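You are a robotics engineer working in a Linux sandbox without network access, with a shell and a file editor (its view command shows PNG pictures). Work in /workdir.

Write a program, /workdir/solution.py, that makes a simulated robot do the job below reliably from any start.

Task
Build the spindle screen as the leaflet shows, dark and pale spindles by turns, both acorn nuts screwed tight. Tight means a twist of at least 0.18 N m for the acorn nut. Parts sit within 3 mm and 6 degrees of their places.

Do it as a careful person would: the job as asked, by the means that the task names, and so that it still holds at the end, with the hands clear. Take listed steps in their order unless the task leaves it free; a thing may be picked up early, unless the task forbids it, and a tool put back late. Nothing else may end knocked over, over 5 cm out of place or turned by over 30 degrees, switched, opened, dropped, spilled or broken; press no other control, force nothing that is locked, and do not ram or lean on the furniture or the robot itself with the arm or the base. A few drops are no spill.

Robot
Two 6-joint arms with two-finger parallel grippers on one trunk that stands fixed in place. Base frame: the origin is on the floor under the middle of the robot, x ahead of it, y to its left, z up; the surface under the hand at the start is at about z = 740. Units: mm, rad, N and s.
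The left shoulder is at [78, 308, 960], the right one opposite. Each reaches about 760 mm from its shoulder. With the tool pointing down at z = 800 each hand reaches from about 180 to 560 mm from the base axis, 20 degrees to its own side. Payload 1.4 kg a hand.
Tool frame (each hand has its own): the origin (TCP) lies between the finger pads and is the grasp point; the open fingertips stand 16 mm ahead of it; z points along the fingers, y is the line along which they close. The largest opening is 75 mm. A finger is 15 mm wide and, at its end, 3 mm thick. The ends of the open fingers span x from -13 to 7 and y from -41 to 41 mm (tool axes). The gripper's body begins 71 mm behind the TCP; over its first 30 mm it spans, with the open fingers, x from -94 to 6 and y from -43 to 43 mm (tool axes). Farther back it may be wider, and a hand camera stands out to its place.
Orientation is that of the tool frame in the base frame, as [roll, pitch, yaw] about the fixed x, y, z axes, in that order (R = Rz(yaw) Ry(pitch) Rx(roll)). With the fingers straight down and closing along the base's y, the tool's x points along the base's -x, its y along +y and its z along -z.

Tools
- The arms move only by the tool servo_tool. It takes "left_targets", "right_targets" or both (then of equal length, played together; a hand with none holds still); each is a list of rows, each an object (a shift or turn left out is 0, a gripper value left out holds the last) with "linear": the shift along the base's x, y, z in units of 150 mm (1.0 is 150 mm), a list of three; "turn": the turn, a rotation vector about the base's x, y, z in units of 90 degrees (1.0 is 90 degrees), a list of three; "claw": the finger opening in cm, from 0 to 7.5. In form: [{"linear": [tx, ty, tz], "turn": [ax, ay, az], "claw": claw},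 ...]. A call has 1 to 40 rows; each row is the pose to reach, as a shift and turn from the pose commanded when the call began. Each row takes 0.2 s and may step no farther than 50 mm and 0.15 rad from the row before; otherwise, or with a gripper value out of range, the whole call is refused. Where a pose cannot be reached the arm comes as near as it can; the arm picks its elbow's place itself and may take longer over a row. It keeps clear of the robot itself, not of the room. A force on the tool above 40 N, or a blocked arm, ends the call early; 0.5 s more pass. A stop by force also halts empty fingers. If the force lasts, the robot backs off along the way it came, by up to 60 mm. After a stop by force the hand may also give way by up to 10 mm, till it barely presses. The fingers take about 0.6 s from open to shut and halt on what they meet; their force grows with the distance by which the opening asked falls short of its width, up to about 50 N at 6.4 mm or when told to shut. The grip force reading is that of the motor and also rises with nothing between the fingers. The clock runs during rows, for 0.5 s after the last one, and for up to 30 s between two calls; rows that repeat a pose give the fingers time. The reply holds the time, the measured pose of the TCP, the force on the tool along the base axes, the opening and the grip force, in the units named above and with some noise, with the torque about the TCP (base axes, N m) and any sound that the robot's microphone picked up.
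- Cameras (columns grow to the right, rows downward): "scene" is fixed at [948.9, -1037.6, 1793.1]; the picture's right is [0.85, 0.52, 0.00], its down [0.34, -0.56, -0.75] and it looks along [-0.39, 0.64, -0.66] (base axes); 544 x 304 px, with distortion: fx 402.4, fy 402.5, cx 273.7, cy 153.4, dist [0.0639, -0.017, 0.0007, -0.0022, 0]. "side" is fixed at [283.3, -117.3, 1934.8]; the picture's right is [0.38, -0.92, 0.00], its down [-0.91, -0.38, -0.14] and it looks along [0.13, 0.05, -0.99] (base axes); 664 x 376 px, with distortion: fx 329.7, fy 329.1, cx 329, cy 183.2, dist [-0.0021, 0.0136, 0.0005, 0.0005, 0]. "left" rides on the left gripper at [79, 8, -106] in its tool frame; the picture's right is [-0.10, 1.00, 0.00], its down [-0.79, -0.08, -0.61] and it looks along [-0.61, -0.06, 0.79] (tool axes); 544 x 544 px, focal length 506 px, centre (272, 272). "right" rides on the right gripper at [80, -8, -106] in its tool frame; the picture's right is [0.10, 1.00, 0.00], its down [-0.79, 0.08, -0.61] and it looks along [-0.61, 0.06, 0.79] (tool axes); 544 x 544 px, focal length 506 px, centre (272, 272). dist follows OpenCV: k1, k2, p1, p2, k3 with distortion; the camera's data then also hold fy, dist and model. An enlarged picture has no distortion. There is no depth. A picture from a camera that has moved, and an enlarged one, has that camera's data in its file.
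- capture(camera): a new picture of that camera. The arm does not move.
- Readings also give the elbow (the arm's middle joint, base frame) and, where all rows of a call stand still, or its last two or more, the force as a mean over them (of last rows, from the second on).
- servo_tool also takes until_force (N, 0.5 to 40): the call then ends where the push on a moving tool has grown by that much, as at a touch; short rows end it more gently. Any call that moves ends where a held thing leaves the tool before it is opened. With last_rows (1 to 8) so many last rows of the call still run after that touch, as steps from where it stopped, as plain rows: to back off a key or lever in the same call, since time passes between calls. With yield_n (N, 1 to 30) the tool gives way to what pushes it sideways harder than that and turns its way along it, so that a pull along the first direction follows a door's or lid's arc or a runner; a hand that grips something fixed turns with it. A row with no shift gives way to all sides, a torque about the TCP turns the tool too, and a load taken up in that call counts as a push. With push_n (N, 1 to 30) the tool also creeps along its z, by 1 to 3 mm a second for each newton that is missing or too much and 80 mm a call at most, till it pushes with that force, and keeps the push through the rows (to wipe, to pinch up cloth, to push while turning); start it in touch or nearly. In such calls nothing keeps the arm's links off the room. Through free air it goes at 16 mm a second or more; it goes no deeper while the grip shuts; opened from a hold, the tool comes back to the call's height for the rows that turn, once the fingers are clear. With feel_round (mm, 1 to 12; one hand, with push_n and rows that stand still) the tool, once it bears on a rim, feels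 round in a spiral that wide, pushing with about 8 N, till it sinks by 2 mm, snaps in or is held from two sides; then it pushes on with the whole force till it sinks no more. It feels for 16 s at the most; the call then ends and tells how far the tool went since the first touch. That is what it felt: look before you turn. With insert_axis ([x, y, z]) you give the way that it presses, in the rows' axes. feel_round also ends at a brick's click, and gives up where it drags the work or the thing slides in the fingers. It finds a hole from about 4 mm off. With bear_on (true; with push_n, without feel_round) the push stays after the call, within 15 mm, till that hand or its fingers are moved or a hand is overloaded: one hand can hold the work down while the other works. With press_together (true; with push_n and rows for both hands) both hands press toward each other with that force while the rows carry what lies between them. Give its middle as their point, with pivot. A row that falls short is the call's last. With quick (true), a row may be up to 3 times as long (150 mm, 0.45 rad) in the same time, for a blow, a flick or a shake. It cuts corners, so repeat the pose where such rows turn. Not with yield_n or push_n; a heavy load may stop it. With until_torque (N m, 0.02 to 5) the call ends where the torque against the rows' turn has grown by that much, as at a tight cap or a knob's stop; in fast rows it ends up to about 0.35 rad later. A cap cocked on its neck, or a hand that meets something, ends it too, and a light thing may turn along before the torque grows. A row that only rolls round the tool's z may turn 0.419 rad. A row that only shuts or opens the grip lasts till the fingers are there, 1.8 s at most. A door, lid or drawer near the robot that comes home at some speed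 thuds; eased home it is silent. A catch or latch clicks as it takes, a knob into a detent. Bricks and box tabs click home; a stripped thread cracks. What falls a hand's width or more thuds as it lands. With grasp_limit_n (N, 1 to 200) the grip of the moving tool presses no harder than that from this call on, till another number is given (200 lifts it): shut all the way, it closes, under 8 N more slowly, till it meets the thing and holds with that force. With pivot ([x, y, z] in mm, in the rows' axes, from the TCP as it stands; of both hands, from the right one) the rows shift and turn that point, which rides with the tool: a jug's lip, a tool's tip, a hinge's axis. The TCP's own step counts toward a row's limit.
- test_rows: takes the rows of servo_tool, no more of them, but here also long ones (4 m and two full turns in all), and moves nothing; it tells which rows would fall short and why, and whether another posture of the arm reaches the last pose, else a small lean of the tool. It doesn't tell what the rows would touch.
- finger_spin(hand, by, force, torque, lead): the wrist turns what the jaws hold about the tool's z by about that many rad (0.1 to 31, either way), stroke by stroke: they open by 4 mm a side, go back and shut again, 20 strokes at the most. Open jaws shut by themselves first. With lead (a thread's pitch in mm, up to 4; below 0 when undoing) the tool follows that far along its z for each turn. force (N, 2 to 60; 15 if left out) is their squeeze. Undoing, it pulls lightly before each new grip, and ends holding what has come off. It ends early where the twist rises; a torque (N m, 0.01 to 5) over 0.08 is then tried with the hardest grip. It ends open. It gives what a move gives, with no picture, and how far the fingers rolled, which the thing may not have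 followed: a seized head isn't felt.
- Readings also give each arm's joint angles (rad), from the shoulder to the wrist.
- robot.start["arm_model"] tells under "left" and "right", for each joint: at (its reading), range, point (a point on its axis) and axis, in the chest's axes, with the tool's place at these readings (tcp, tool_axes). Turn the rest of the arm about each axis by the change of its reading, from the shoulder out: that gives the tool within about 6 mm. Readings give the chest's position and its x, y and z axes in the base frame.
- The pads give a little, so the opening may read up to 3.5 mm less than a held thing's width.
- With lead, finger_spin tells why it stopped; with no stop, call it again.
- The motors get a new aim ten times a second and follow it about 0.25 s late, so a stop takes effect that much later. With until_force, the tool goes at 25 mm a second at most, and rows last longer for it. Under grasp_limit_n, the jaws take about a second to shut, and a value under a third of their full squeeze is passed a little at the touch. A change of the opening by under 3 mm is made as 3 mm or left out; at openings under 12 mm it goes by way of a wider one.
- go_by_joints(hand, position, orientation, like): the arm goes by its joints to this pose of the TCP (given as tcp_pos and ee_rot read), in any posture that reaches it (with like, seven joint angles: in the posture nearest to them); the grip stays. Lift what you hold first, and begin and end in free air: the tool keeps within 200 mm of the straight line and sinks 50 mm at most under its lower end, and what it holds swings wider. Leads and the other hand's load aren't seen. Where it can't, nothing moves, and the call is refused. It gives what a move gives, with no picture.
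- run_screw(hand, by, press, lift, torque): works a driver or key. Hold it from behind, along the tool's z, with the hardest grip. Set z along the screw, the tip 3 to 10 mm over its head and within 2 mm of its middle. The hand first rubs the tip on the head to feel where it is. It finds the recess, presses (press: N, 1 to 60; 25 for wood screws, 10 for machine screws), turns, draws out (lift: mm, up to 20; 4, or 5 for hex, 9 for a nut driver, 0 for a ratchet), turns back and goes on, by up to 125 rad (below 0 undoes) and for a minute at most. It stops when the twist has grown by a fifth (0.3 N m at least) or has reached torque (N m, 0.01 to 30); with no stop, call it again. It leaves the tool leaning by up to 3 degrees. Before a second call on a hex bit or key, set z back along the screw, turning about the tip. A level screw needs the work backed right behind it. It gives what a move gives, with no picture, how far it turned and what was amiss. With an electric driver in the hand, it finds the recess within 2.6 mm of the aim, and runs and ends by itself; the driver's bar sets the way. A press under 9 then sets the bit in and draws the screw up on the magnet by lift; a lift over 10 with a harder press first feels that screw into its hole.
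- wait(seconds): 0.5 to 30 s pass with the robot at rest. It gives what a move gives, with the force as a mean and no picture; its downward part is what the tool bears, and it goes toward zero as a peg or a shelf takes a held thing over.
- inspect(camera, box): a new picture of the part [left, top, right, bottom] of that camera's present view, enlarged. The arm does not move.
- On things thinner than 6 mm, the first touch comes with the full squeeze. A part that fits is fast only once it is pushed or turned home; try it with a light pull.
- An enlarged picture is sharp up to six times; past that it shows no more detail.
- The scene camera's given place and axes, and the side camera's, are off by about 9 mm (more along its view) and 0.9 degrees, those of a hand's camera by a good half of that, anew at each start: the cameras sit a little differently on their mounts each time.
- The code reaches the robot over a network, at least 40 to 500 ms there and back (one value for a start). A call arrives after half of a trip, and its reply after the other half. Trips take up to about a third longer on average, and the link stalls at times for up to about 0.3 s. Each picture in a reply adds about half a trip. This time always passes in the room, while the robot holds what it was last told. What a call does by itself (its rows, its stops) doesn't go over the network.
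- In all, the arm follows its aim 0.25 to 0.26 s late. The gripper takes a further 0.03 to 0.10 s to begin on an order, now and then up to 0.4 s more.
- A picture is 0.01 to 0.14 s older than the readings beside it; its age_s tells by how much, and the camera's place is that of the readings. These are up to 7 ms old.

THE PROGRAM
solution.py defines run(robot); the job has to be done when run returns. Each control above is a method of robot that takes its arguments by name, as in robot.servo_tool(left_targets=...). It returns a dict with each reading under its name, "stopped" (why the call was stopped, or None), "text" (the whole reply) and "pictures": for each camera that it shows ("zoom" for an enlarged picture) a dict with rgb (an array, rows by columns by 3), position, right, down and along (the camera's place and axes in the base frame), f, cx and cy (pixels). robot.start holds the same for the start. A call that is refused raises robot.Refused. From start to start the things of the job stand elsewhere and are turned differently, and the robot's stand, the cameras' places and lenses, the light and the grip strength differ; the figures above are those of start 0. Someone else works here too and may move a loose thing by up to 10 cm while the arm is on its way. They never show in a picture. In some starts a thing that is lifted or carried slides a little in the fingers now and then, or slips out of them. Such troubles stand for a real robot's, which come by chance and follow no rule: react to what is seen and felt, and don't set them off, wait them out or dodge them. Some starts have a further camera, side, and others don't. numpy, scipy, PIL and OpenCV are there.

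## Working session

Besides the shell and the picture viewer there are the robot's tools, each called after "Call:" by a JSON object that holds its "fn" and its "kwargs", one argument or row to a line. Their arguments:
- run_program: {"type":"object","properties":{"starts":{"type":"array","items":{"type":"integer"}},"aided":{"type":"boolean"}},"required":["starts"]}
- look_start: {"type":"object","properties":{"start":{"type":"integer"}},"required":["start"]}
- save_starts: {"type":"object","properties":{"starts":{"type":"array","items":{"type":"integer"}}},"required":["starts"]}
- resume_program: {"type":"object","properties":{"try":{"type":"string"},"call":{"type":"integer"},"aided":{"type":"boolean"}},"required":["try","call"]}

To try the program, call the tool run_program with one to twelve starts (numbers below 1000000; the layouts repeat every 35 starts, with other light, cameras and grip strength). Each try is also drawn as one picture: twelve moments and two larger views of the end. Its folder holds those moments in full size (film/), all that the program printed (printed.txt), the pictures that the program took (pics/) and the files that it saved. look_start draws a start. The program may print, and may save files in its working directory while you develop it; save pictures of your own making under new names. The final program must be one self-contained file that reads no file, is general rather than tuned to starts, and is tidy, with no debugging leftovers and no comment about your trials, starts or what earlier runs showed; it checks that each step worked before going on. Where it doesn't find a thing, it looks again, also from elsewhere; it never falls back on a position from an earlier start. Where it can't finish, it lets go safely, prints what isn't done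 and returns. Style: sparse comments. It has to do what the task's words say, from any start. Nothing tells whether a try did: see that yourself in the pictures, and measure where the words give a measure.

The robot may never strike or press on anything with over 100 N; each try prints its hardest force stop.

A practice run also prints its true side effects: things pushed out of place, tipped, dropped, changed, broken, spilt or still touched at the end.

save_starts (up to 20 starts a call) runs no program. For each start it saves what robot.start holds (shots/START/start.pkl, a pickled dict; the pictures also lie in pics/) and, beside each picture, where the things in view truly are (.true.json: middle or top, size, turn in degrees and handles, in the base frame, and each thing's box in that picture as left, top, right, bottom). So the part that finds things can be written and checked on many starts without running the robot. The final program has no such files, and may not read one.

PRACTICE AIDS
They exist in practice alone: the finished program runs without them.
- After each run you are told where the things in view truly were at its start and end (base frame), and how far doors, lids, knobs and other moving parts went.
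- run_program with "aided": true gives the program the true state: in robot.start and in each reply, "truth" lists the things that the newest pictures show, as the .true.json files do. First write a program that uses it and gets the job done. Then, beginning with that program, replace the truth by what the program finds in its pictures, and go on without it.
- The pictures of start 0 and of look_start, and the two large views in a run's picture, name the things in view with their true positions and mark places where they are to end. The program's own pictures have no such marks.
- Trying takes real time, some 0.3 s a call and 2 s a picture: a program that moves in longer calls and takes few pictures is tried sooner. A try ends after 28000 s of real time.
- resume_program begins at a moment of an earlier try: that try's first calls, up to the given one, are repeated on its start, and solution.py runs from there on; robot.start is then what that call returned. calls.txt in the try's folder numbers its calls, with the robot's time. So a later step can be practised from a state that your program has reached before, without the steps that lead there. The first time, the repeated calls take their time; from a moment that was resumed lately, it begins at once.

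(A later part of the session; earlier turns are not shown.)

Call:
{"fn": "run_program", "kwargs": {
  "starts": [1295,1297,1299,1301,1303,1305,1307,1313,1319,1323,1326,1329]
}}

```text
start 1295: the program ran to its end; ended at 1634 s after 929 calls; force stops 0; side effects: none; picture: runs/036_start1295/film.png
truly, at the start (base frame, mm): screen plinth middle [563.0, -117.0, 843.0], turned -86.0 degrees; bobbin spindle middle [422.0, -375.0, 789.0], turned -90.0 degrees; ball spindle middle [545.0, 281.0, 789.0], turned -98.0 degrees; bobbin spindle middle [422.0, -425.0, 789.0], turned -90.0 degrees; ball spindle middle [551.0, 330.0, 789.0], turned -98.0 degrees; ball spindle middle [538.0, 231.0, 789.0], turned -98.0 degrees; bobbin spindle middle [423.0, -475.0, 789.0], turned -90.0 degrees; ball spindle middle [531.0, 182.0, 789.0], turned -98.0 degrees; bobbin spindle middle [423.0, -525.0, 789.0], turned -90.0 degrees; ball spindle middle [602.0, 298.0, 789.0], turned -98.0 degrees; ball spindle middle [596.0, 248.0, 789.0], turned -98.0 degrees; bobbin spindle middle [478.0, -449.0, 789.0], turned -90.0 degrees; ball spindle middle [589.0, 199.0, 789.0], turned -98.0 degrees; bobbin spindle middle [478.0, -499.0, 789.0], turned -90.0 degrees; pierced rail middle [446.0, -91.0, 751.0], turned -83.0 degrees; inlaid rail middle [342.0, -97.0, 751.0], turned -92.0 degrees
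truly, at the end (base frame, mm): screen plinth middle [408.0, -57.0, 843.0], turned -90.0 degrees; bobbin spindle middle [408.0, -57.0, 803.0], turned -1.0 degrees; ball spindle middle [408.0, -57.0, 883.0], turned -165.0 degrees; bobbin spindle middle [408.0, 27.0, 803.0], turned 1.0 degrees; ball spindle middle [408.0, -141.0, 883.0], turned -103.0 degrees; ball spindle middle [408.0, -183.0, 803.0], turned -148.0 degrees; bobbin spindle middle [408.0, 69.0, 883.0], turned 17.0 degrees; ball spindle middle [408.0, 69.0, 803.0], turned -122.0 degrees; bobbin spindle middle [409.0, -183.0, 883.0], turned -13.0 degrees; ball spindle middle [408.0, 26.0, 883.0], turned 179.0 degrees; ball spindle middle [408.0, -99.0, 803.0], turned -136.0 degrees; bobbin spindle middle [408.0, -100.0, 883.0], turned -47.0 degrees; ball spindle middle [408.0, -15.0, 803.0], turned -135.0 degrees; bobbin spindle middle [408.0, -15.0, 883.0], turned -16.0 degrees; pierced rail middle [408.0, -57.0, 843.0], turned -90.0 degrees; inlaid rail middle [408.0, -58.0, 923.0], turned -90.0 degrees
The screen is built and both nuts are tight.

start 1297: the program ran to its end; ended at 1834 s after 883 calls; force stops 0; side effects: none; picture: runs/036_start1297/film.png
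truly, at the start (base frame, mm): screen plinth middle [566.0, 11.0, 843.0], turned -96.0 degrees; bobbin spindle middle [493.0, -308.0, 789.0], turned -112.0 degrees; ball spindle middle [510.0, 366.0, 789.0], turned -71.0 degrees; bobbin spindle middle [474.0, -354.0, 789.0], turned -112.0 degrees; ball spindle middle [493.0, 414.0, 789.0], turned -71.0 degrees; ball spindle middle [526.0, 319.0, 789.0], turned -71.0 degrees; bobbin spindle middle [455.0, -401.0, 789.0], turned -112.0 degrees; ball spindle middle [543.0, 272.0, 789.0], turned -71.0 degrees; bobbin spindle middle [437.0, -447.0, 789.0], turned -112.0 degrees; ball spindle middle [553.0, 408.0, 789.0], turned -71.0 degrees; ball spindle middle [570.0, 361.0, 789.0], turned -71.0 degrees; bobbin spindle middle [516.0, -398.0, 789.0], turned -112.0 degrees; ball spindle middle [586.0, 314.0, 789.0], turned -71.0 degrees; bobbin spindle middle [497.0, -445.0, 789.0], turned -112.0 degrees; pierced rail middle [437.0, -11.0, 751.0], turned -91.0 degrees; inlaid rail middle [347.0, 50.0, 751.0], turned -89.0 degrees
truly, at the end (base frame, mm): screen plinth middle [433.0, 17.0, 843.0], turned -90.0 degrees; bobbin spindle middle [432.0, -24.0, 883.0], turned -77.0 degrees; ball spindle middle [433.0, -66.0, 883.0], turned -152.0 degrees; bobbin spindle middle [432.0, -67.0, 803.0], turned -46.0 degrees; ball spindle middle [434.0, 143.0, 803.0], turned -88.0 degrees; ball spindle middle [432.0, -109.0, 803.0], turned -138.0 degrees; bobbin spindle middle [433.0, 59.0, 883.0], turned -61.0 degrees; ball spindle middle [433.0, 18.0, 883.0], turned -134.0 degrees; bobbin spindle middle [434.0, 17.0, 803.0], turned -31.0 degrees; ball spindle middle [433.0, 101.0, 883.0], turned -77.0 degrees; ball spindle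 middle [433.0, -25.0, 803.0], turned -119.0 degrees; bobbin spindle middle [434.0, 143.0, 883.0], turned -62.0 degrees; ball spindle middle [433.0, 59.0, 803.0], turned -107.0 degrees; bobbin spindle middle [433.0, -109.0, 883.0], turned -45.0 degrees; pierced rail middle [433.0, 17.0, 843.0], turned -90.0 degrees; inlaid rail middle [433.0, 17.0, 923.0], turned -90.0 degrees
The screen is built and both nuts are tight.

start 1299: the program ran to its end; ended at 1723 s after 928 calls; force stops 0; side effects: none; picture: runs/036_start1299/film.png
truly, at the start (base frame, mm): screen plinth middle [444.0, 98.0, 843.0], turned -91.0 degrees; bobbin spindle middle [294.0, -179.0, 789.0], turned -64.0 degrees; ball spindle middle [470.0, 442.0, 789.0], turned -85.0 degrees; bobbin spindle middle [315.0, -224.0, 789.0], turned -64.0 degrees; ball spindle middle [465.0, 492.0, 789.0], turned -85.0 degrees; ball spindle middle [474.0, 393.0, 789.0], turned -85.0 degrees; bobbin spindle middle [337.0, -269.0, 789.0], turned -64.0 degrees; ball spindle middle [479.0, 343.0, 789.0], turned -85.0 degrees; bobbin spindle middle [359.0, -314.0, 789.0], turned -64.0 degrees; ball spindle middle [522.0, 472.0, 789.0], turned -85.0 degrees; ball spindle middle [527.0, 422.0, 789.0], turned -85.0 degrees; bobbin spindle middle [376.0, -223.0, 789.0], turned -64.0 degrees; ball spindle middle [531.0, 373.0, 789.0], turned -85.0 degrees; bobbin spindle middle [397.0, -268.0, 789.0], turned -64.0 degrees; pierced rail middle [355.0, 165.0, 751.0], turned -90.0 degrees; inlaid rail middle [294.0, 149.0, 751.0], turned -90.0 degrees
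truly, at the end (base frame, mm): screen plinth middle [436.0, 43.0, 843.0], turned -89.0 degrees; bobbin spindle middle [437.0, -41.0, 803.0], turned -74.0 degrees; ball spindle middle [436.0, 85.0, 803.0], turned -133.0 degrees; bobbin spindle middle [435.0, 128.0, 803.0], turned 1.0 degrees; ball spindle middle [435.0, 169.0, 803.0], turned -149.0 degrees; ball spindle middle [435.0, 128.0, 883.0], turned -90.0 degrees; bobbin spindle middle [437.0, 2.0, 883.0], turned -30.0 degrees; ball spindle middle [438.0, -83.0, 803.0], turned -150.0 degrees; bobbin spindle middle [434.0, 170.0, 883.0], turned -33.0 degrees; ball spindle middle [437.0, 2.0, 803.0], turned -149.0 degrees; ball spindle middle [437.0, 44.0, 883.0], turned -104.0 degrees; bobbin spindle middle [438.0, -82.0, 883.0], turned -44.0 degrees; ball spindle middle [438.0, -40.0, 883.0], turned -164.0 degrees; bobbin spindle middle [436.0, 86.0, 883.0], turned -28.0 degrees; pierced rail middle [436.0, 44.0, 843.0], turned -89.0 degrees; inlaid rail middle [436.0, 44.0, 923.0], turned -89.0 degrees
The screen is built and both nuts are tight.

start 1301: the program ran to its end; ended at 2171 s after 1017 calls; force stops 0; side effects: none; picture: runs/036_start1301/film.png
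truly, at the start (base frame, mm): screen plinth middle [425.0, 3.0, 843.0], turned 85.0 degrees; bobbin spindle middle [439.0, -278.0, 789.0], turned -102.0 degrees; ball spindle middle [326.0, 369.0, 789.0], turned -65.0 degrees; bobbin spindle middle [429.0, -327.0, 789.0], turned -102.0 degrees; ball spindle middle [304.0, 415.0, 789.0], turned -65.0 degrees; ball spindle middle [347.0, 324.0, 789.0], turned -65.0 degrees; bobbin spindle middle [418.0, -375.0, 789.0], turned -102.0 degrees; ball spindle middle [368.0, 279.0, 789.0], turned -65.0 degrees; bobbin spindle middle [408.0, -424.0, 789.0], turned -102.0 degrees; ball spindle middle [365.0, 415.0, 789.0], turned -65.0 degrees; ball spindle middle [386.0, 370.0, 789.0], turned -65.0 degrees; bobbin spindle middle [477.0, -363.0, 789.0], turned -102.0 degrees; ball spindle middle [407.0, 325.0, 789.0], turned -65.0 degrees; bobbin spindle middle [467.0, -411.0, 789.0], turned -102.0 degrees; pierced rail middle [301.0, -116.0, 751.0], turned -88.0 degrees; inlaid rail middle [223.0, 93.0, 751.0], turned -87.0 degrees
truly, at the end (base frame, mm): screen plinth middle [425.0, 3.0, 843.0], turned 85.0 degrees; bobbin spindle middle [417.0, -81.0, 803.0], turned -108.0 degrees; ball spindle middle [425.0, 3.0, 883.0], turned -95.0 degrees; bobbin spindle middle [420.0, -39.0, 883.0], turned -65.0 degrees; ball spindle middle [433.0, 87.0, 883.0], turned -111.0 degrees; ball spindle middle [421.0, -39.0, 803.0], turned -125.0 degrees; bobbin spindle middle [424.0, 3.0, 803.0], turned -35.0 degrees; ball spindle middle [413.0, -122.0, 803.0], turned -155.0 degrees; bobbin spindle middle [428.0, 45.0, 883.0], turned -37.0 degrees; ball spindle middle [437.0, 129.0, 803.0], turned -125.0 degrees; ball spindle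 middle [429.0, 45.0, 803.0], turned -111.0 degrees; bobbin spindle middle [432.0, 87.0, 803.0], turned -21.0 degrees; ball spindle middle [416.0, -80.0, 883.0], turned -156.0 degrees; bobbin spindle middle [412.0, -122.0, 883.0], turned -50.0 degrees; pierced rail middle [424.0, 3.0, 843.0], turned -95.0 degrees; inlaid rail middle [424.0, 3.0, 923.0], turned -95.0 degrees
Trouble: the nut slipped out of the fingers.
Trouble: the nut can't be found.
Trouble: the nut can't be found.
Trouble: the nut can't be found.
Trouble: the nut can't be found.
Trouble: the nut can't be found.
Trouble: the nut can't be found.
Stopped at the first nut: the nut can't be found. Not done: the first nut, the second nut, tightening the nuts, checking the screen, clearing the hands.

start 1303: the program ran to its end; ended at 1518 s after 853 calls; force stops 0; side effects: none; picture: runs/036_start1303/film.png
truly, at the start (base frame, mm): screen plinth middle [600.0, -35.0, 843.0], turned 77.0 degrees; bobbin spindle middle [550.0, -336.0, 789.0], turned -123.0 degrees; ball spindle middle [526.0, 362.0, 789.0], turned -107.0 degrees; bobbin spindle middle [523.0, -378.0, 789.0], turned -123.0 degrees; ball spindle middle [540.0, 410.0, 789.0], turned -107.0 degrees; ball spindle middle [512.0, 315.0, 789.0], turned -107.0 degrees; bobbin spindle middle [496.0, -420.0, 789.0], turned -123.0 degrees; ball spindle middle [497.0, 267.0, 789.0], turned -107.0 degrees; bobbin spindle middle [469.0, -462.0, 789.0], turned -123.0 degrees; ball spindle middle [586.0, 371.0, 789.0], turned -107.0 degrees; ball spindle middle [572.0, 323.0, 789.0], turned -107.0 degrees; bobbin spindle middle [556.0, -428.0, 789.0], turned -123.0 degrees; ball spindle middle [557.0, 275.0, 789.0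], turned -107.0 degrees; bobbin spindle middle [529.0, -470.0, 789.0], turned -123.0 degrees; pierced rail middle [430.0, -79.0, 751.0], turned 87.0 degrees; inlaid rail middle [342.0, -70.0, 751.0], turned -96.0 degrees
truly, at the end (base frame, mm): screen plinth middle [407.0, -60.0, 843.0], turned 90.0 degrees; bobbin spindle middle [407.0, -19.0, 883.0], turned -76.0 degrees; ball spindle middle [406.0, -144.0, 883.0], turned -136.0 degrees; bobbin spindle middle [406.0, -102.0, 883.0], turned -93.0 degrees; ball spindle middle [407.0, -60.0, 883.0], turned 164.0 degrees; ball spindle middle [406.0, -186.0, 803.0], turned -166.0 degrees; bobbin spindle middle [407.0, -60.0, 803.0], turned -102.0 degrees; ball spindle middle [408.0, 66.0, 803.0], turned -133.0 degrees; bobbin spindle middle [405.0, -187.0, 883.0], turned -61.0 degrees; ball spindle middle [407.0, 24.0, 883.0], turned 164.0 degrees; ball spindle middle [408.0, -18.0, 803.0], turned -151.0 degrees; bobbin spindle middle [408.0, 24.0, 803.0], turned -29.0 degrees; ball spindle middle [407.0, -103.0, 803.0], turned -149.0 degrees; bobbin spindle middle [407.0, -144.0, 803.0], turned -105.0 degrees; pierced rail middle [407.0, -60.0, 843.0], turned 90.0 degrees; inlaid rail middle [407.0, -60.0, 923.0], turned -90.0 degrees
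The screen is built and both nuts are tight.

start 1305: the program ran to its end; ended at 3021 s after 1535 calls; force stops 0; side effects: none; picture: runs/036_start1305/film.png
truly, at the start (base frame, mm): screen plinth middle [550.0, -94.0, 843.0], turned -84.0 degrees; bobbin spindle middle [563.0, -409.0, 789.0], turned -123.0 degrees; ball spindle middle [419.0, 280.0, 789.0], turned -83.0 degrees; bobbin spindle middle [536.0, -451.0, 789.0], turned -123.0 degrees; ball spindle middle [413.0, 330.0, 789.0], turned -83.0 degrees; ball spindle middle [425.0, 230.0, 789.0], turned -83.0 degrees; bobbin spindle middle [509.0, -493.0, 789.0], turned -123.0 degrees; ball spindle middle [431.0, 181.0, 789.0], turned -83.0 degrees; bobbin spindle middle [482.0, -535.0, 789.0], turned -123.0 degrees; ball spindle middle [471.0, 312.0, 789.0], turned -83.0 degrees; ball spindle middle [477.0, 262.0, 789.0], turned -83.0 degrees; bobbin spindle middle [569.0, -502.0, 789.0], turned -123.0 degrees; ball spindle middle [483.0, 212.0, 789.0], turned -83.0 degrees; bobbin spindle middle [542.0, -544.0, 789.0], turned -123.0 degrees; pierced rail middle [413.0, -73.0, 751.0], turned -91.0 degrees; inlaid rail middle [303.0, -103.0, 751.0], turned -102.0 degrees
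truly, at the end (base frame, mm): screen plinth middle [357.0, -107.0, 843.0], turned -97.0 degrees; bobbin spindle middle [363.0, -65.0, 883.0], turned -23.0 degrees; ball spindle middle [357.0, -107.0, 883.0], turned -112.0 degrees; bobbin spindle middle [357.0, -107.0, 803.0], turned -36.0 degrees; ball spindle middle [342.0, -232.0, 803.0], turned -156.0 degrees; ball spindle middle [352.0, -149.0, 803.0], turned -127.0 degrees; bobbin spindle middle [342.0, -247.0, 893.0], turned -21.0 degrees; ball spindle middle [348.0, -190.0, 883.0], turned -130.0 degrees; bobbin spindle middle [347.0, -190.0, 803.0], turned -128.0 degrees; ball spindle middle [367.0, -24.0, 883.0], turned 173.0 degrees; ball spindle middle [372.0, 18.0, 803.0], turned -112.0 degrees; bobbin spindle middle [372.0, 18.0, 883.0], turned -35.0 degrees; ball spindle middle [362.0, -65.0, 803.0], turned -127.0 degrees; bobbin spindle middle [353.0, -149.0, 883.0], turned -51.0 degrees; pierced rail middle [357.0, -107.0, 843.0], turned -97.0 degrees; inlaid rail middle [266.0, -71.0, 751.0], turned -95.0 degrees
Trouble: the hand does not get to the plinth.
Trouble: the pale spindle has been moved.
Trouble: the pierced rail does not go in.
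Trouble: the pierced rail does not go in.
Trouble: the pierced rail does not go in.
Trouble: the pale spindle has been moved.
Trouble: the pale spindle does not go in.
Trouble: the pierced rail is not where it was.
Trouble: the pale spindle is not where it was.
Trouble: the dark spindle has been moved.
Trouble: the dark spindle does not go in.
Trouble: a pale spindle is missing from its row.
Trouble: the pale spindle can't be found.
Trouble: the pale spindle can't be found.
Trouble: the pale spindle can't be found.
Trouble: the pale spindle can't be found.
Trouble: the pale spindle can't be found.
Trouble: the pale spindle can't be found.
Stopped at checking the upper row: the pale spindle can't be found. Not done: checking the upper row, the inlaid rail, the first nut, the second nut, tightening the nuts, checking the screen, clearing the hands.

start 1307: the program ran to its end; ended at 1539 s after 842 calls; force stops 0; side effects: none; picture: runs/036_start1307/film.png
truly, at the start (base frame, mm): screen plinth middle [470.0, -32.0, 843.0], turned -86.0 degrees; bobbin spindle middle [440.0, -338.0, 789.0], turned -90.0 degrees; ball spindle middle [349.0, 348.0, 789.0], turned -67.0 degrees; bobbin spindle middle [440.0, -388.0, 789.0], turned -90.0 degrees; ball spindle middle [329.0, 394.0, 789.0], turned -67.0 degrees; ball spindle middle [369.0, 302.0, 789.0], turned -67.0 degrees; bobbin spindle middle [440.0, -438.0, 789.0], turned -90.0 degrees; ball spindle middle [389.0, 256.0, 789.0], turned -67.0 degrees; bobbin spindle middle [441.0, -488.0, 789.0], turned -90.0 degrees; ball spindle middle [390.0, 393.0, 789.0], turned -67.0 degrees; ball spindle middle [410.0, 347.0, 789.0], turned -67.0 degrees; bobbin spindle middle [495.0,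 -413.0, 789.0], turned -90.0 degrees; ball spindle middle [429.0, 301.0, 789.0], turned -67.0 degrees; bobbin spindle middle [495.0, -463.0, 789.0], turned -90.0 degrees; pierced rail middle [346.0, -68.0, 751.0], turned -90.0 degrees; inlaid rail middle [288.0, -70.0, 751.0], turned -88.0 degrees
truly, at the end (base frame, mm): screen plinth middle [470.0, -31.0, 843.0], turned -86.0 degrees; bobbin spindle middle [472.0, -73.0, 883.0], turned -58.0 degrees; ball spindle middle [472.0, -73.0, 803.0], turned -117.0 degrees; bobbin spindle middle [469.0, -32.0, 803.0], turned -71.0 degrees; ball spindle middle [469.0, -31.0, 883.0], turned -162.0 degrees; ball spindle middle [477.0, -157.0, 803.0], turned -131.0 degrees; bobbin spindle middle [464.0, 52.0, 803.0], turned 2.0 degrees; ball spindle middle [467.0, 11.0, 803.0], turned -102.0 degrees; bobbin spindle middle [477.0, -156.0, 883.0], turned -10.0 degrees; ball spindle middle [464.0, 53.0, 883.0], turned -145.0 degrees; ball spindle middle [461.0, 95.0, 803.0], turned -103.0 degrees; bobbin spindle middle [475.0, -115.0, 803.0], turned -71.0 degrees; ball spindle middle [475.0, -115.0, 883.0], turned -56.0 degrees; bobbin spindle middle [461.0, 95.0, 883.0], turned -27.0 degrees; pierced rail middle [469.0, -31.0, 843.0], turned 94.0 degrees; inlaid rail middle [469.0, -31.0, 923.0], turned -86.0 degrees
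The screen is built and both nuts are tight.

start 1313: the program ran to its end; ended at 1539 s after 881 calls; force stops 0; side effects: none; picture: runs/036_start1313/film.png
truly, at the start (base frame, mm): screen plinth middle [587.0, -20.0, 843.0], turned -84.0 degrees; bobbin spindle middle [505.0, -304.0, 789.0], turned -68.0 degrees; ball spindle middle [544.0, 373.0, 789.0], turned -118.0 degrees; bobbin spindle middle [523.0, -351.0, 789.0], turned -68.0 degrees; ball spindle middle [568.0, 417.0, 789.0], turned -118.0 degrees; ball spindle middle [520.0, 329.0, 789.0], turned -118.0 degrees; bobbin spindle middle [542.0, -397.0, 789.0], turned -68.0 degrees; ball spindle middle [496.0, 285.0, 789.0], turned -118.0 degrees; bobbin spindle middle [560.0, -444.0, 789.0], turned -68.0 degrees; ball spindle middle [604.0, 369.0, 789.0], turned -118.0 degrees; ball spindle middle [581.0, 325.0, 789.0], turned -118.0 degrees; bobbin spindle middle [584.0, -353.0, 789.0], turned -68.0 degrees; ball spindle middle [557.0, 281.0, 789.0], turned -118.0 degrees; bobbin spindle middle [602.0, -400.0, 789.0], turned -68.0 degrees; pierced rail middle [428.0, -22.0, 751.0], turned 98.0 degrees; inlaid rail middle [321.0, -1.0, 751.0], turned 98.0 degrees
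truly, at the end (base frame, mm): screen plinth middle [416.0, -44.0, 843.0], turned -91.0 degrees; bobbin spindle middle [417.0, -2.0, 883.0], turned -16.0 degrees; ball spindle middle [415.0, -128.0, 883.0], turned -122.0 degrees; bobbin spindle middle [414.0, -170.0, 883.0], turned -16.0 degrees; ball spindle middle [416.0, -44.0, 883.0], turned 148.0 degrees; ball spindle middle [419.0, 82.0, 803.0], turned 149.0 degrees; bobbin spindle middle [418.0, 82.0, 882.0], turned -15.0 degrees; ball spindle middle [414.0, -170.0, 803.0], turned 178.0 degrees; bobbin spindle middle [415.0, -86.0, 883.0], turned -16.0 degrees; ball spindle middle [417.0, 40.0, 883.0], turned 179.0 degrees; ball spindle middle [417.0, -2.0, 803.0], turned -166.0 degrees; bobbin spindle middle [416.0, -44.0, 803.0], turned -60.0 degrees; ball spindle middle [415.0, -86.0, 803.0], turned -166.0 degrees; bobbin spindle middle [417.0, 40.0, 803.0], turned 15.0 degrees; pierced rail middle [416.0, -44.0, 843.0], turned 89.0 degrees; inlaid rail middle [416.0, -44.0, 923.0], turned 89.0 degrees
Trouble: the nut has been moved.
The screen is built and both nuts are tight.

start 1319: the program ran to its end; ended at 1640 s after 888 calls; force stops 0; side effects: none; picture: runs/036_start1319/film.png
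truly, at the start (base frame, mm): screen plinth middle [537.0, 196.0, 843.0], turned -91.0 degrees; bobbin spindle middle [384.0, -175.0, 789.0], turned -86.0 degrees; ball spindle middle [367.0, 463.0, 789.0], turned -93.0 degrees; bobbin spindle middle [388.0, -225.0, 789.0], turned -86.0 degrees; ball spindle middle [369.0, 513.0, 789.0], turned -93.0 degrees; ball spindle middle [365.0, 413.0, 789.0], turned -93.0 degrees; bobbin spindle middle [392.0, -274.0, 789.0], turned -86.0 degrees; ball spindle middle [362.0, 363.0, 789.0], turned -93.0 degrees; bobbin spindle middle [396.0, -324.0, 789.0], turned -86.0 degrees; ball spindle middle [423.0, 485.0, 789.0], turned -93.0 degrees; ball spindle middle [421.0, 435.0, 789.0], turned -93.0 degrees; bobbin spindle middle [445.0, -245.0, 789.0], turned -86.0 degrees; ball spindle middle [418.0, 386.0, 789.0], turned -93.0 degrees; bobbin spindle middle [449.0, -295.0, 789.0], turned -86.0 degrees; pierced rail middle [345.0, 79.0, 751.0], turned -95.0 degrees; inlaid rail middle [254.0, 47.0, 751.0], turned -81.0 degrees
truly, at the end (base frame, mm): screen plinth middle [387.0, 73.0, 843.0], turned -105.0 degrees; bobbin spindle middle [366.0, -8.0, 803.0], turned -59.0 degrees; ball spindle middle [388.0, 74.0, 883.0], turned -137.0 degrees; bobbin spindle middle [409.0, 155.0, 803.0], turned -44.0 degrees; ball spindle middle [409.0, 155.0, 883.0], turned -150.0 degrees; ball spindle middle [367.0, -8.0, 883.0], turned -137.0 degrees; bobbin spindle middle [387.0, 73.0, 803.0], turned -29.0 degrees; ball spindle middle [356.0, -49.0, 803.0], turned -179.0 degrees; bobbin spindle middle [398.0, 114.0, 883.0], turned -30.0 degrees; ball spindle middle [419.0, 195.0, 803.0], turned -167.0 degrees; ball spindle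 middle [397.0, 113.0, 803.0], turned -151.0 degrees; bobbin spindle middle [355.0, -49.0, 883.0], turned -30.0 degrees; ball spindle middle [377.0, 32.0, 803.0], turned -149.0 degrees; bobbin spindle middle [376.0, 32.0, 883.0], turned -44.0 degrees; pierced rail middle [387.0, 73.0, 843.0], turned -105.0 degrees; inlaid rail middle [387.0, 73.0, 923.0], turned -104.0 degrees
The screen is built and both nuts are tight.

start 1323: the program ran to its end; ended at 1778 s after 859 calls; force stops 0; side effects: none; picture: runs/036_start1323/film.png
truly, at the start (base frame, mm): screen plinth middle [509.0, -104.0, 843.0], turned -94.0 degrees; bobbin spindle middle [504.0, -376.0, 789.0], turned -83.0 degrees; ball spindle middle [511.0, 283.0, 789.0], turned -101.0 degrees; bobbin spindle middle [510.0, -426.0, 789.0], turned -83.0 degrees; ball spindle middle [521.0, 332.0, 789.0], turned -101.0 degrees; ball spindle middle [501.0, 234.0, 789.0], turned -101.0 degrees; bobbin spindle middle [516.0, -475.0, 789.0], turned -83.0 degrees; ball spindle middle [492.0, 185.0, 789.0], turned -101.0 degrees; bobbin spindle middle [522.0, -525.0, 789.0], turned -83.0 degrees; ball spindle middle [570.0, 297.0, 789.0], turned -101.0 degrees; ball spindle middle [560.0, 248.0, 789.0], turned -101.0 degrees; bobbin spindle middle [567.0, -444.0, 789.0], turned -83.0 degrees; ball spindle middle [551.0, 199.0, 789.0], turned -101.0 degrees; bobbin spindle middle [573.0, -493.0, 789.0], turned -83.0 degrees; pierced rail middle [405.0, -117.0, 751.0], turned -91.0 degrees; inlaid rail middle [328.0, -75.0, 751.0], turned -93.0 degrees
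truly, at the end (base frame, mm): screen plinth middle [379.0, -66.0, 843.0], turned -91.0 degrees; bobbin spindle middle [378.0, -149.0, 803.0], turned -73.0 degrees; ball spindle middle [378.0, -149.0, 883.0], turned -105.0 degrees; bobbin spindle middle [380.0, 19.0, 803.0], turned 1.0 degrees; ball spindle middle [377.0, -191.0, 803.0], turned -166.0 degrees; ball spindle middle [379.0, -23.0, 803.0], turned -137.0 degrees; bobbin spindle middle [377.0, -192.0, 883.0], turned -15.0 degrees; ball spindle middle [381.0, 60.0, 803.0], turned -90.0 degrees; bobbin spindle middle [380.0, 60.0, 883.0], turned 12.0 degrees; ball spindle middle [379.0, -66.0, 883.0], turned 179.0 degrees; ball spindle middle [380.0, 18.0, 883.0], turned -165.0 degrees; bobbin spindle middle [378.0, -108.0, 883.0], turned -44.0 degrees; ball spindle middle [378.0, -108.0, 803.0], turned -136.0 degrees; bobbin spindle middle [380.0, -24.0, 883.0], turned -17.0 degrees; pierced rail middle [379.0, -66.0, 843.0], turned -91.0 degrees; inlaid rail middle [379.0, -65.0, 923.0], turned -91.0 degrees
The screen is built and both nuts are tight.

start 1326: the program ran to its end; ended at 1778 s after 959 calls; force stops 0; side effects: none; picture: runs/036_start1326/film.png
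truly, at the start (base frame, mm): screen plinth middle [567.0, 64.0, 843.0], turned -82.0 degrees; bobbin spindle middle [482.0, -203.0, 789.0], turned -87.0 degrees; ball spindle middle [448.0, 427.0, 789.0], turned -102.0 degrees; bobbin spindle middle [484.0, -253.0, 789.0], turned -87.0 degrees; ball spindle middle [459.0, 475.0, 789.0], turned -102.0 degrees; ball spindle middle [438.0, 378.0, 789.0], turned -102.0 degrees; bobbin spindle middle [487.0, -303.0, 789.0], turned -87.0 degrees; ball spindle middle [427.0, 329.0, 789.0], turned -102.0 degrees; bobbin spindle middle [489.0, -353.0, 789.0], turned -87.0 degrees; ball spindle middle [507.0, 439.0, 789.0], turned -102.0 degrees; ball spindle middle [497.0, 390.0, 789.0], turned -102.0 degrees; bobbin spindle middle [540.0, -276.0, 789.0], turned -87.0 degrees; ball spindle middle [486.0, 341.0, 789.0], turned -102.0 degrees; bobbin spindle middle [543.0, -326.0, 789.0], turned -87.0 degrees; pierced rail middle [421.0, 44.0, 751.0], turned -92.0 degrees; inlaid rail middle [351.0, 64.0, 751.0], turned -87.0 degrees
truly, at the end (base frame, mm): screen plinth middle [373.0, 54.0, 843.0], turned -91.0 degrees; bobbin spindle middle [370.0, -71.0, 883.0], turned -61.0 degrees; ball spindle middle [375.0, 180.0, 803.0], turned -154.0 degrees; bobbin spindle middle [375.0, 139.0, 803.0], turned -31.0 degrees; ball spindle middle [372.0, 55.0, 883.0], turned 164.0 degrees; ball spindle middle [374.0, 138.0, 883.0], turned 161.0 degrees; bobbin spindle middle [373.0, 55.0, 803.0], turned -16.0 degrees; ball spindle middle [371.0, -72.0, 803.0], turned -164.0 degrees; bobbin spindle middle [373.0, 12.0, 883.0], turned -31.0 degrees; ball spindle middle [371.0, -29.0, 883.0], turned 162.0 degrees; ball spindle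 middle [374.0, 96.0, 803.0], turned -151.0 degrees; bobbin spindle middle [372.0, -30.0, 803.0], turned -93.0 degrees; ball spindle middle [372.0, 13.0, 803.0], turned -150.0 degrees; bobbin spindle middle [376.0, 180.0, 883.0], turned -31.0 degrees; pierced rail middle [373.0, 54.0, 843.0], turned -91.0 degrees; inlaid rail middle [373.0, 54.0, 923.0], turned -91.0 degrees
Trouble: the nut slipped out of the fingers.
The screen is built and both nuts are tight.

start 1329: the program ran to its end; ended at 1549 s after 851 calls; force stops 0; side effects: none; picture: runs/036_start1329/film.png
truly, at the start (base frame, mm): screen plinth middle [585.0, -79.0, 843.0], turned -84.0 degrees; bobbin spindle middle [457.0, -367.0, 789.0], turned -88.0 degrees; ball spindle middle [440.0, 292.0, 789.0], turned -87.0 degrees; bobbin spindle middle [459.0, -417.0, 789.0], turned -88.0 degrees; ball spindle middle [438.0, 342.0, 789.0], turned -87.0 degrees; ball spindle middle [443.0, 242.0, 789.0], turned -87.0 degrees; bobbin spindle middle [460.0, -467.0, 789.0], turned -88.0 degrees; ball spindle middle [445.0, 192.0, 789.0], turned -87.0 degrees; bobbin spindle middle [462.0, -517.0, 789.0], turned -88.0 degrees; ball spindle middle [494.0, 319.0, 789.0], turned -87.0 degrees; ball spindle middle [496.0, 269.0, 789.0], turned -87.0 degrees; bobbin spindle middle [514.0, -440.0, 789.0], turned -88.0 degrees; ball spindle middle [499.0, 219.0, 789.0], turned -87.0 degrees; bobbin spindle middle [516.0, -490.0, 789.0], turned -88.0 degrees; pierced rail middle [430.0, -134.0, 751.0], turned -97.0 degrees; inlaid rail middle [351.0, -61.0, 751.0], turned -91.0 degrees
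truly, at the end (base frame, mm): screen plinth middle [397.0, -76.0, 843.0], turned -92.0 degrees; bobbin spindle middle [397.0, -76.0, 803.0], turned -77.0 degrees; ball spindle middle [398.0, -34.0, 803.0], turned -138.0 degrees; bobbin spindle middle [399.0, 8.0, 803.0], turned 0.0 degrees; ball spindle middle [397.0, -76.0, 883.0], turned -152.0 degrees; ball spindle middle [394.0, -202.0, 803.0], turned -137.0 degrees; bobbin spindle middle [400.0, 50.0, 883.0], turned 12.0 degrees; ball spindle middle [395.0, -159.0, 883.0], turned -107.0 degrees; bobbin spindle middle [393.0, -202.0, 883.0], turned -16.0 degrees; ball spindle middle [400.0, 50.0, 803.0], turned -121.0 degrees; ball spindle middle [399.0, 9.0, 883.0], turned -166.0 degrees; bobbin spindle middle [396.0, -118.0, 883.0], turned -45.0 degrees; ball spindle middle [396.0, -118.0, 803.0], turned -120.0 degrees; bobbin spindle middle [398.0, -34.0, 883.0], turned -16.0 degrees; pierced rail middle [397.0, -76.0, 843.0], turned -92.0 degrees; inlaid rail middle [397.0, -76.0, 923.0], turned -91.0 degrees
The screen is built and both nuts are tight.
```

View /workdir/runs/036_start1301/film.png

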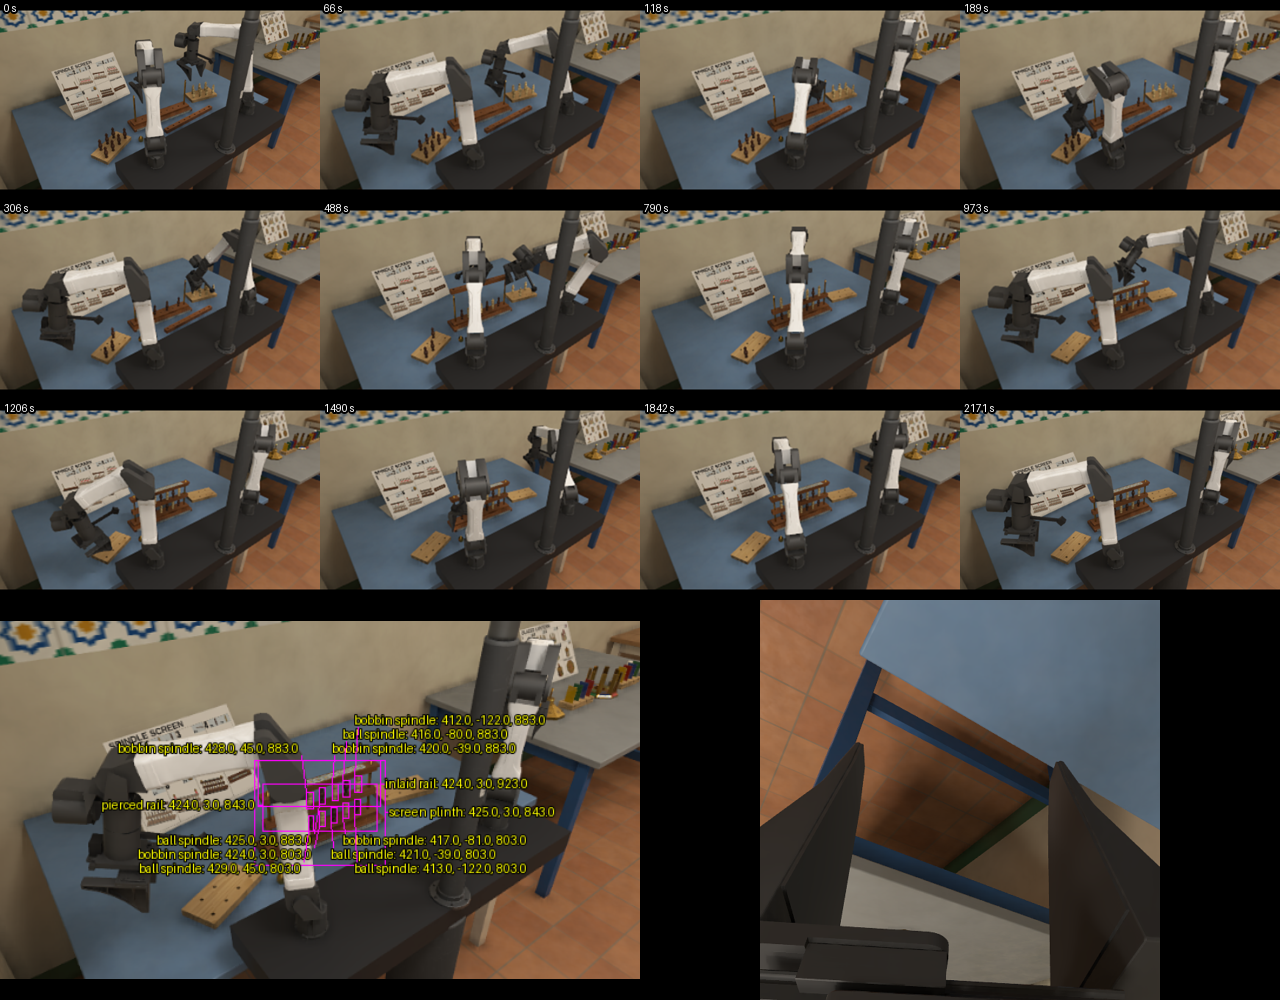

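View /workdir/runs/036_start1305/film.png

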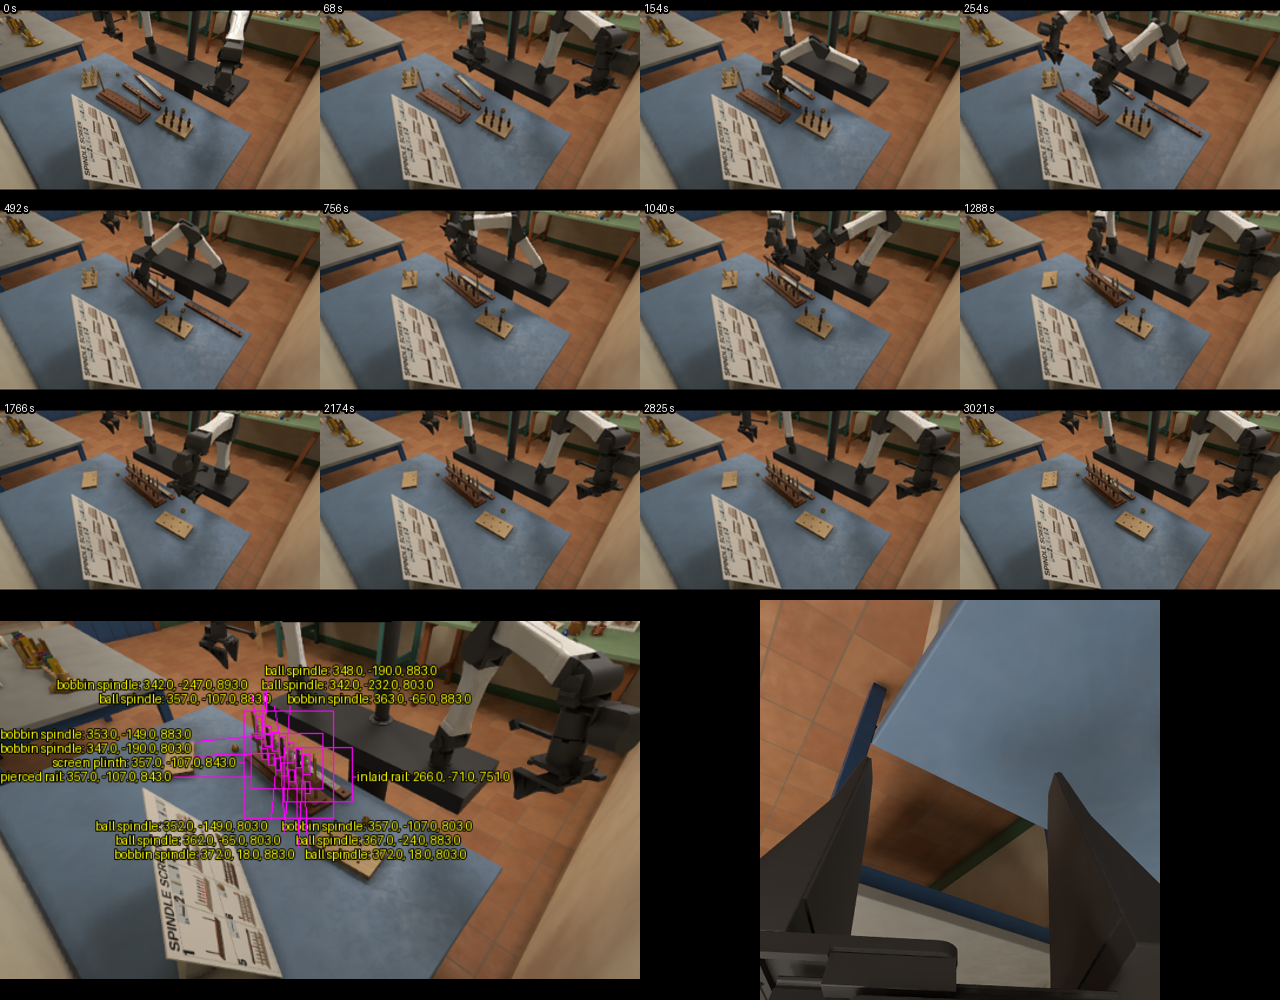

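```bash
cd /workdir; for s in 1301 1305; do ls runs/036_start$s; ls runs/036_start$s/pics | wc -l; ls runs/036_start$s/film; head -c 1200 runs/036_start$s/calls.txt; done
```

```text
calls.txt
film
film.png
pics
printed.txt
solution.py
674
00_0s.png
01_66s.png
02_118s.png
03_189s.png
04_306s.png
05_488s.png
06_790s.png
07_973s.png
08_1206s.png
09_1490s.png
10_1842s.png
11_2171s.png
1 4.5 s servo_tool
2 4.7 s inspect
3 18.5 s inspect
4 27.2 s servo_tool
5 27.4 s capture
6 32.9 s servo_tool
7 33.1 s capture
8 37.9 s servo_tool
9 38.1 s capture
10 42.8 s servo_tool
11 43.0 s capture
12 48.2 s servo_tool
13 48.4 s capture
14 54.7 s servo_tool
15 59.2 s servo_tool
16 59.4 s capture
17 65.6 s servo_tool
18 65.8 s capture
19 69.8 s servo_tool
20 70.0 s capture
21 73.6 s servo_tool
22 73.8 s capture
23 78.7 s servo_tool
24 79.0 s capture
25 85.0 s servo_tool
26 87.4 s servo_tool
27 89.4 s servo_tool
28 95.0 s servo_tool
29 95.9 s servo_tool
30 96.1 s capture
31 98.1 s servo_tool
32 98.3 s capture
33 100.1 s servo_tool
34 101.5 s servo_tool
35 101.7 s capture
36 103.3 s servo_tool
37 104.4 s servo_tool
38 105.8 s servo_tool
39 111.5 s servo_tool
40 114.8 s servo_tool
41 115.0 s capture
42 116.7 s servo_tool
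43 117.8 s servo_tool
44 119.0 s servo_tool
45 119.2 s capture
46 120.5 s servo_tool
47 121.7 s servo_tool
48 122.8 s servo_tool
49 123.9 s servo_tool
50 125.0 s servo_tool
51 126.3 s servo_tool
52 128.3 s servo_tool
53 128.5 s capture
54 135.3 s servo_tool
55 140.8 s servo_tool
56 142.6 s servo_tool
57 142.8 s capture
58 145.0 s servo_tool
59 145.2 s capture
60 14calls.txt
film
film.png
pics
printed.txt
solution.py
900
00_0s.png
01_68s.png
02_154s.png
03_254s.png
04_492s.png
05_756s.png
06_1040s.png
07_1288s.png
08_1766s.png
09_2174s.png
10_2825s.png
11_3021s.png
1 3.1 s servo_tool
2 3.3 s inspect
3 15.1 s inspect
4 21.9 s servo_tool
5 22.1 s capture
6 27.3 s servo_tool
7 27.5 s capture
8 32.2 s servo_tool
9 32.4 s capture
10 36.6 s servo_tool
11 36.8 s capture
12 43.9 s servo_tool
13 45.6 s servo_tool
14 45.7 s capture
15 51.7 s servo_tool
16 56.5 s servo_tool
17 56.7 s capture
18 62.2 s servo_tool
19 62.4 s capture
20 67.9 s servo_tool
21 68.1 s capture
22 72.8 s servo_tool
23 72.9 s capture
24 79.3 s servo_tool
25 80.4 s servo_tool
26 80.5 s capture
27 85.0 s servo_tool
28 87.7 s servo_tool
29 93.2 s servo_tool
30 95.7 s servo_tool
31 95.9 s capture
32 98.0 s servo_tool
33 98.1 s capture
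34 100.0 s servo_tool
35 101.1 s servo_tool
36 102.2 s servo_tool
37 103.9 s servo_tool
38 104.1 s capture
39 105.5 s servo_tool
40 106.8 s servo_tool
41 108.1 s servo_tool
42 109.8 s servo_tool
43 110.0 s capture
44 111.4 s servo_tool
45 112.7 s servo_tool
46 113.7 s servo_tool
47 114.8 s servo_tool
48 115.8 s servo_tool
49 116.9 s servo_tool
50 119.4 s servo_tool
51 121.6 s servo_tool
52 121.7 s capture
53 128.0 s servo_tool
54 130.9 s servo_tool
55 132.1 s servo_tool
56 138.0 s servo_tool
57 143.5 s servo_tool
58 146.1 s servo_tool
59 146.2 s capture
```

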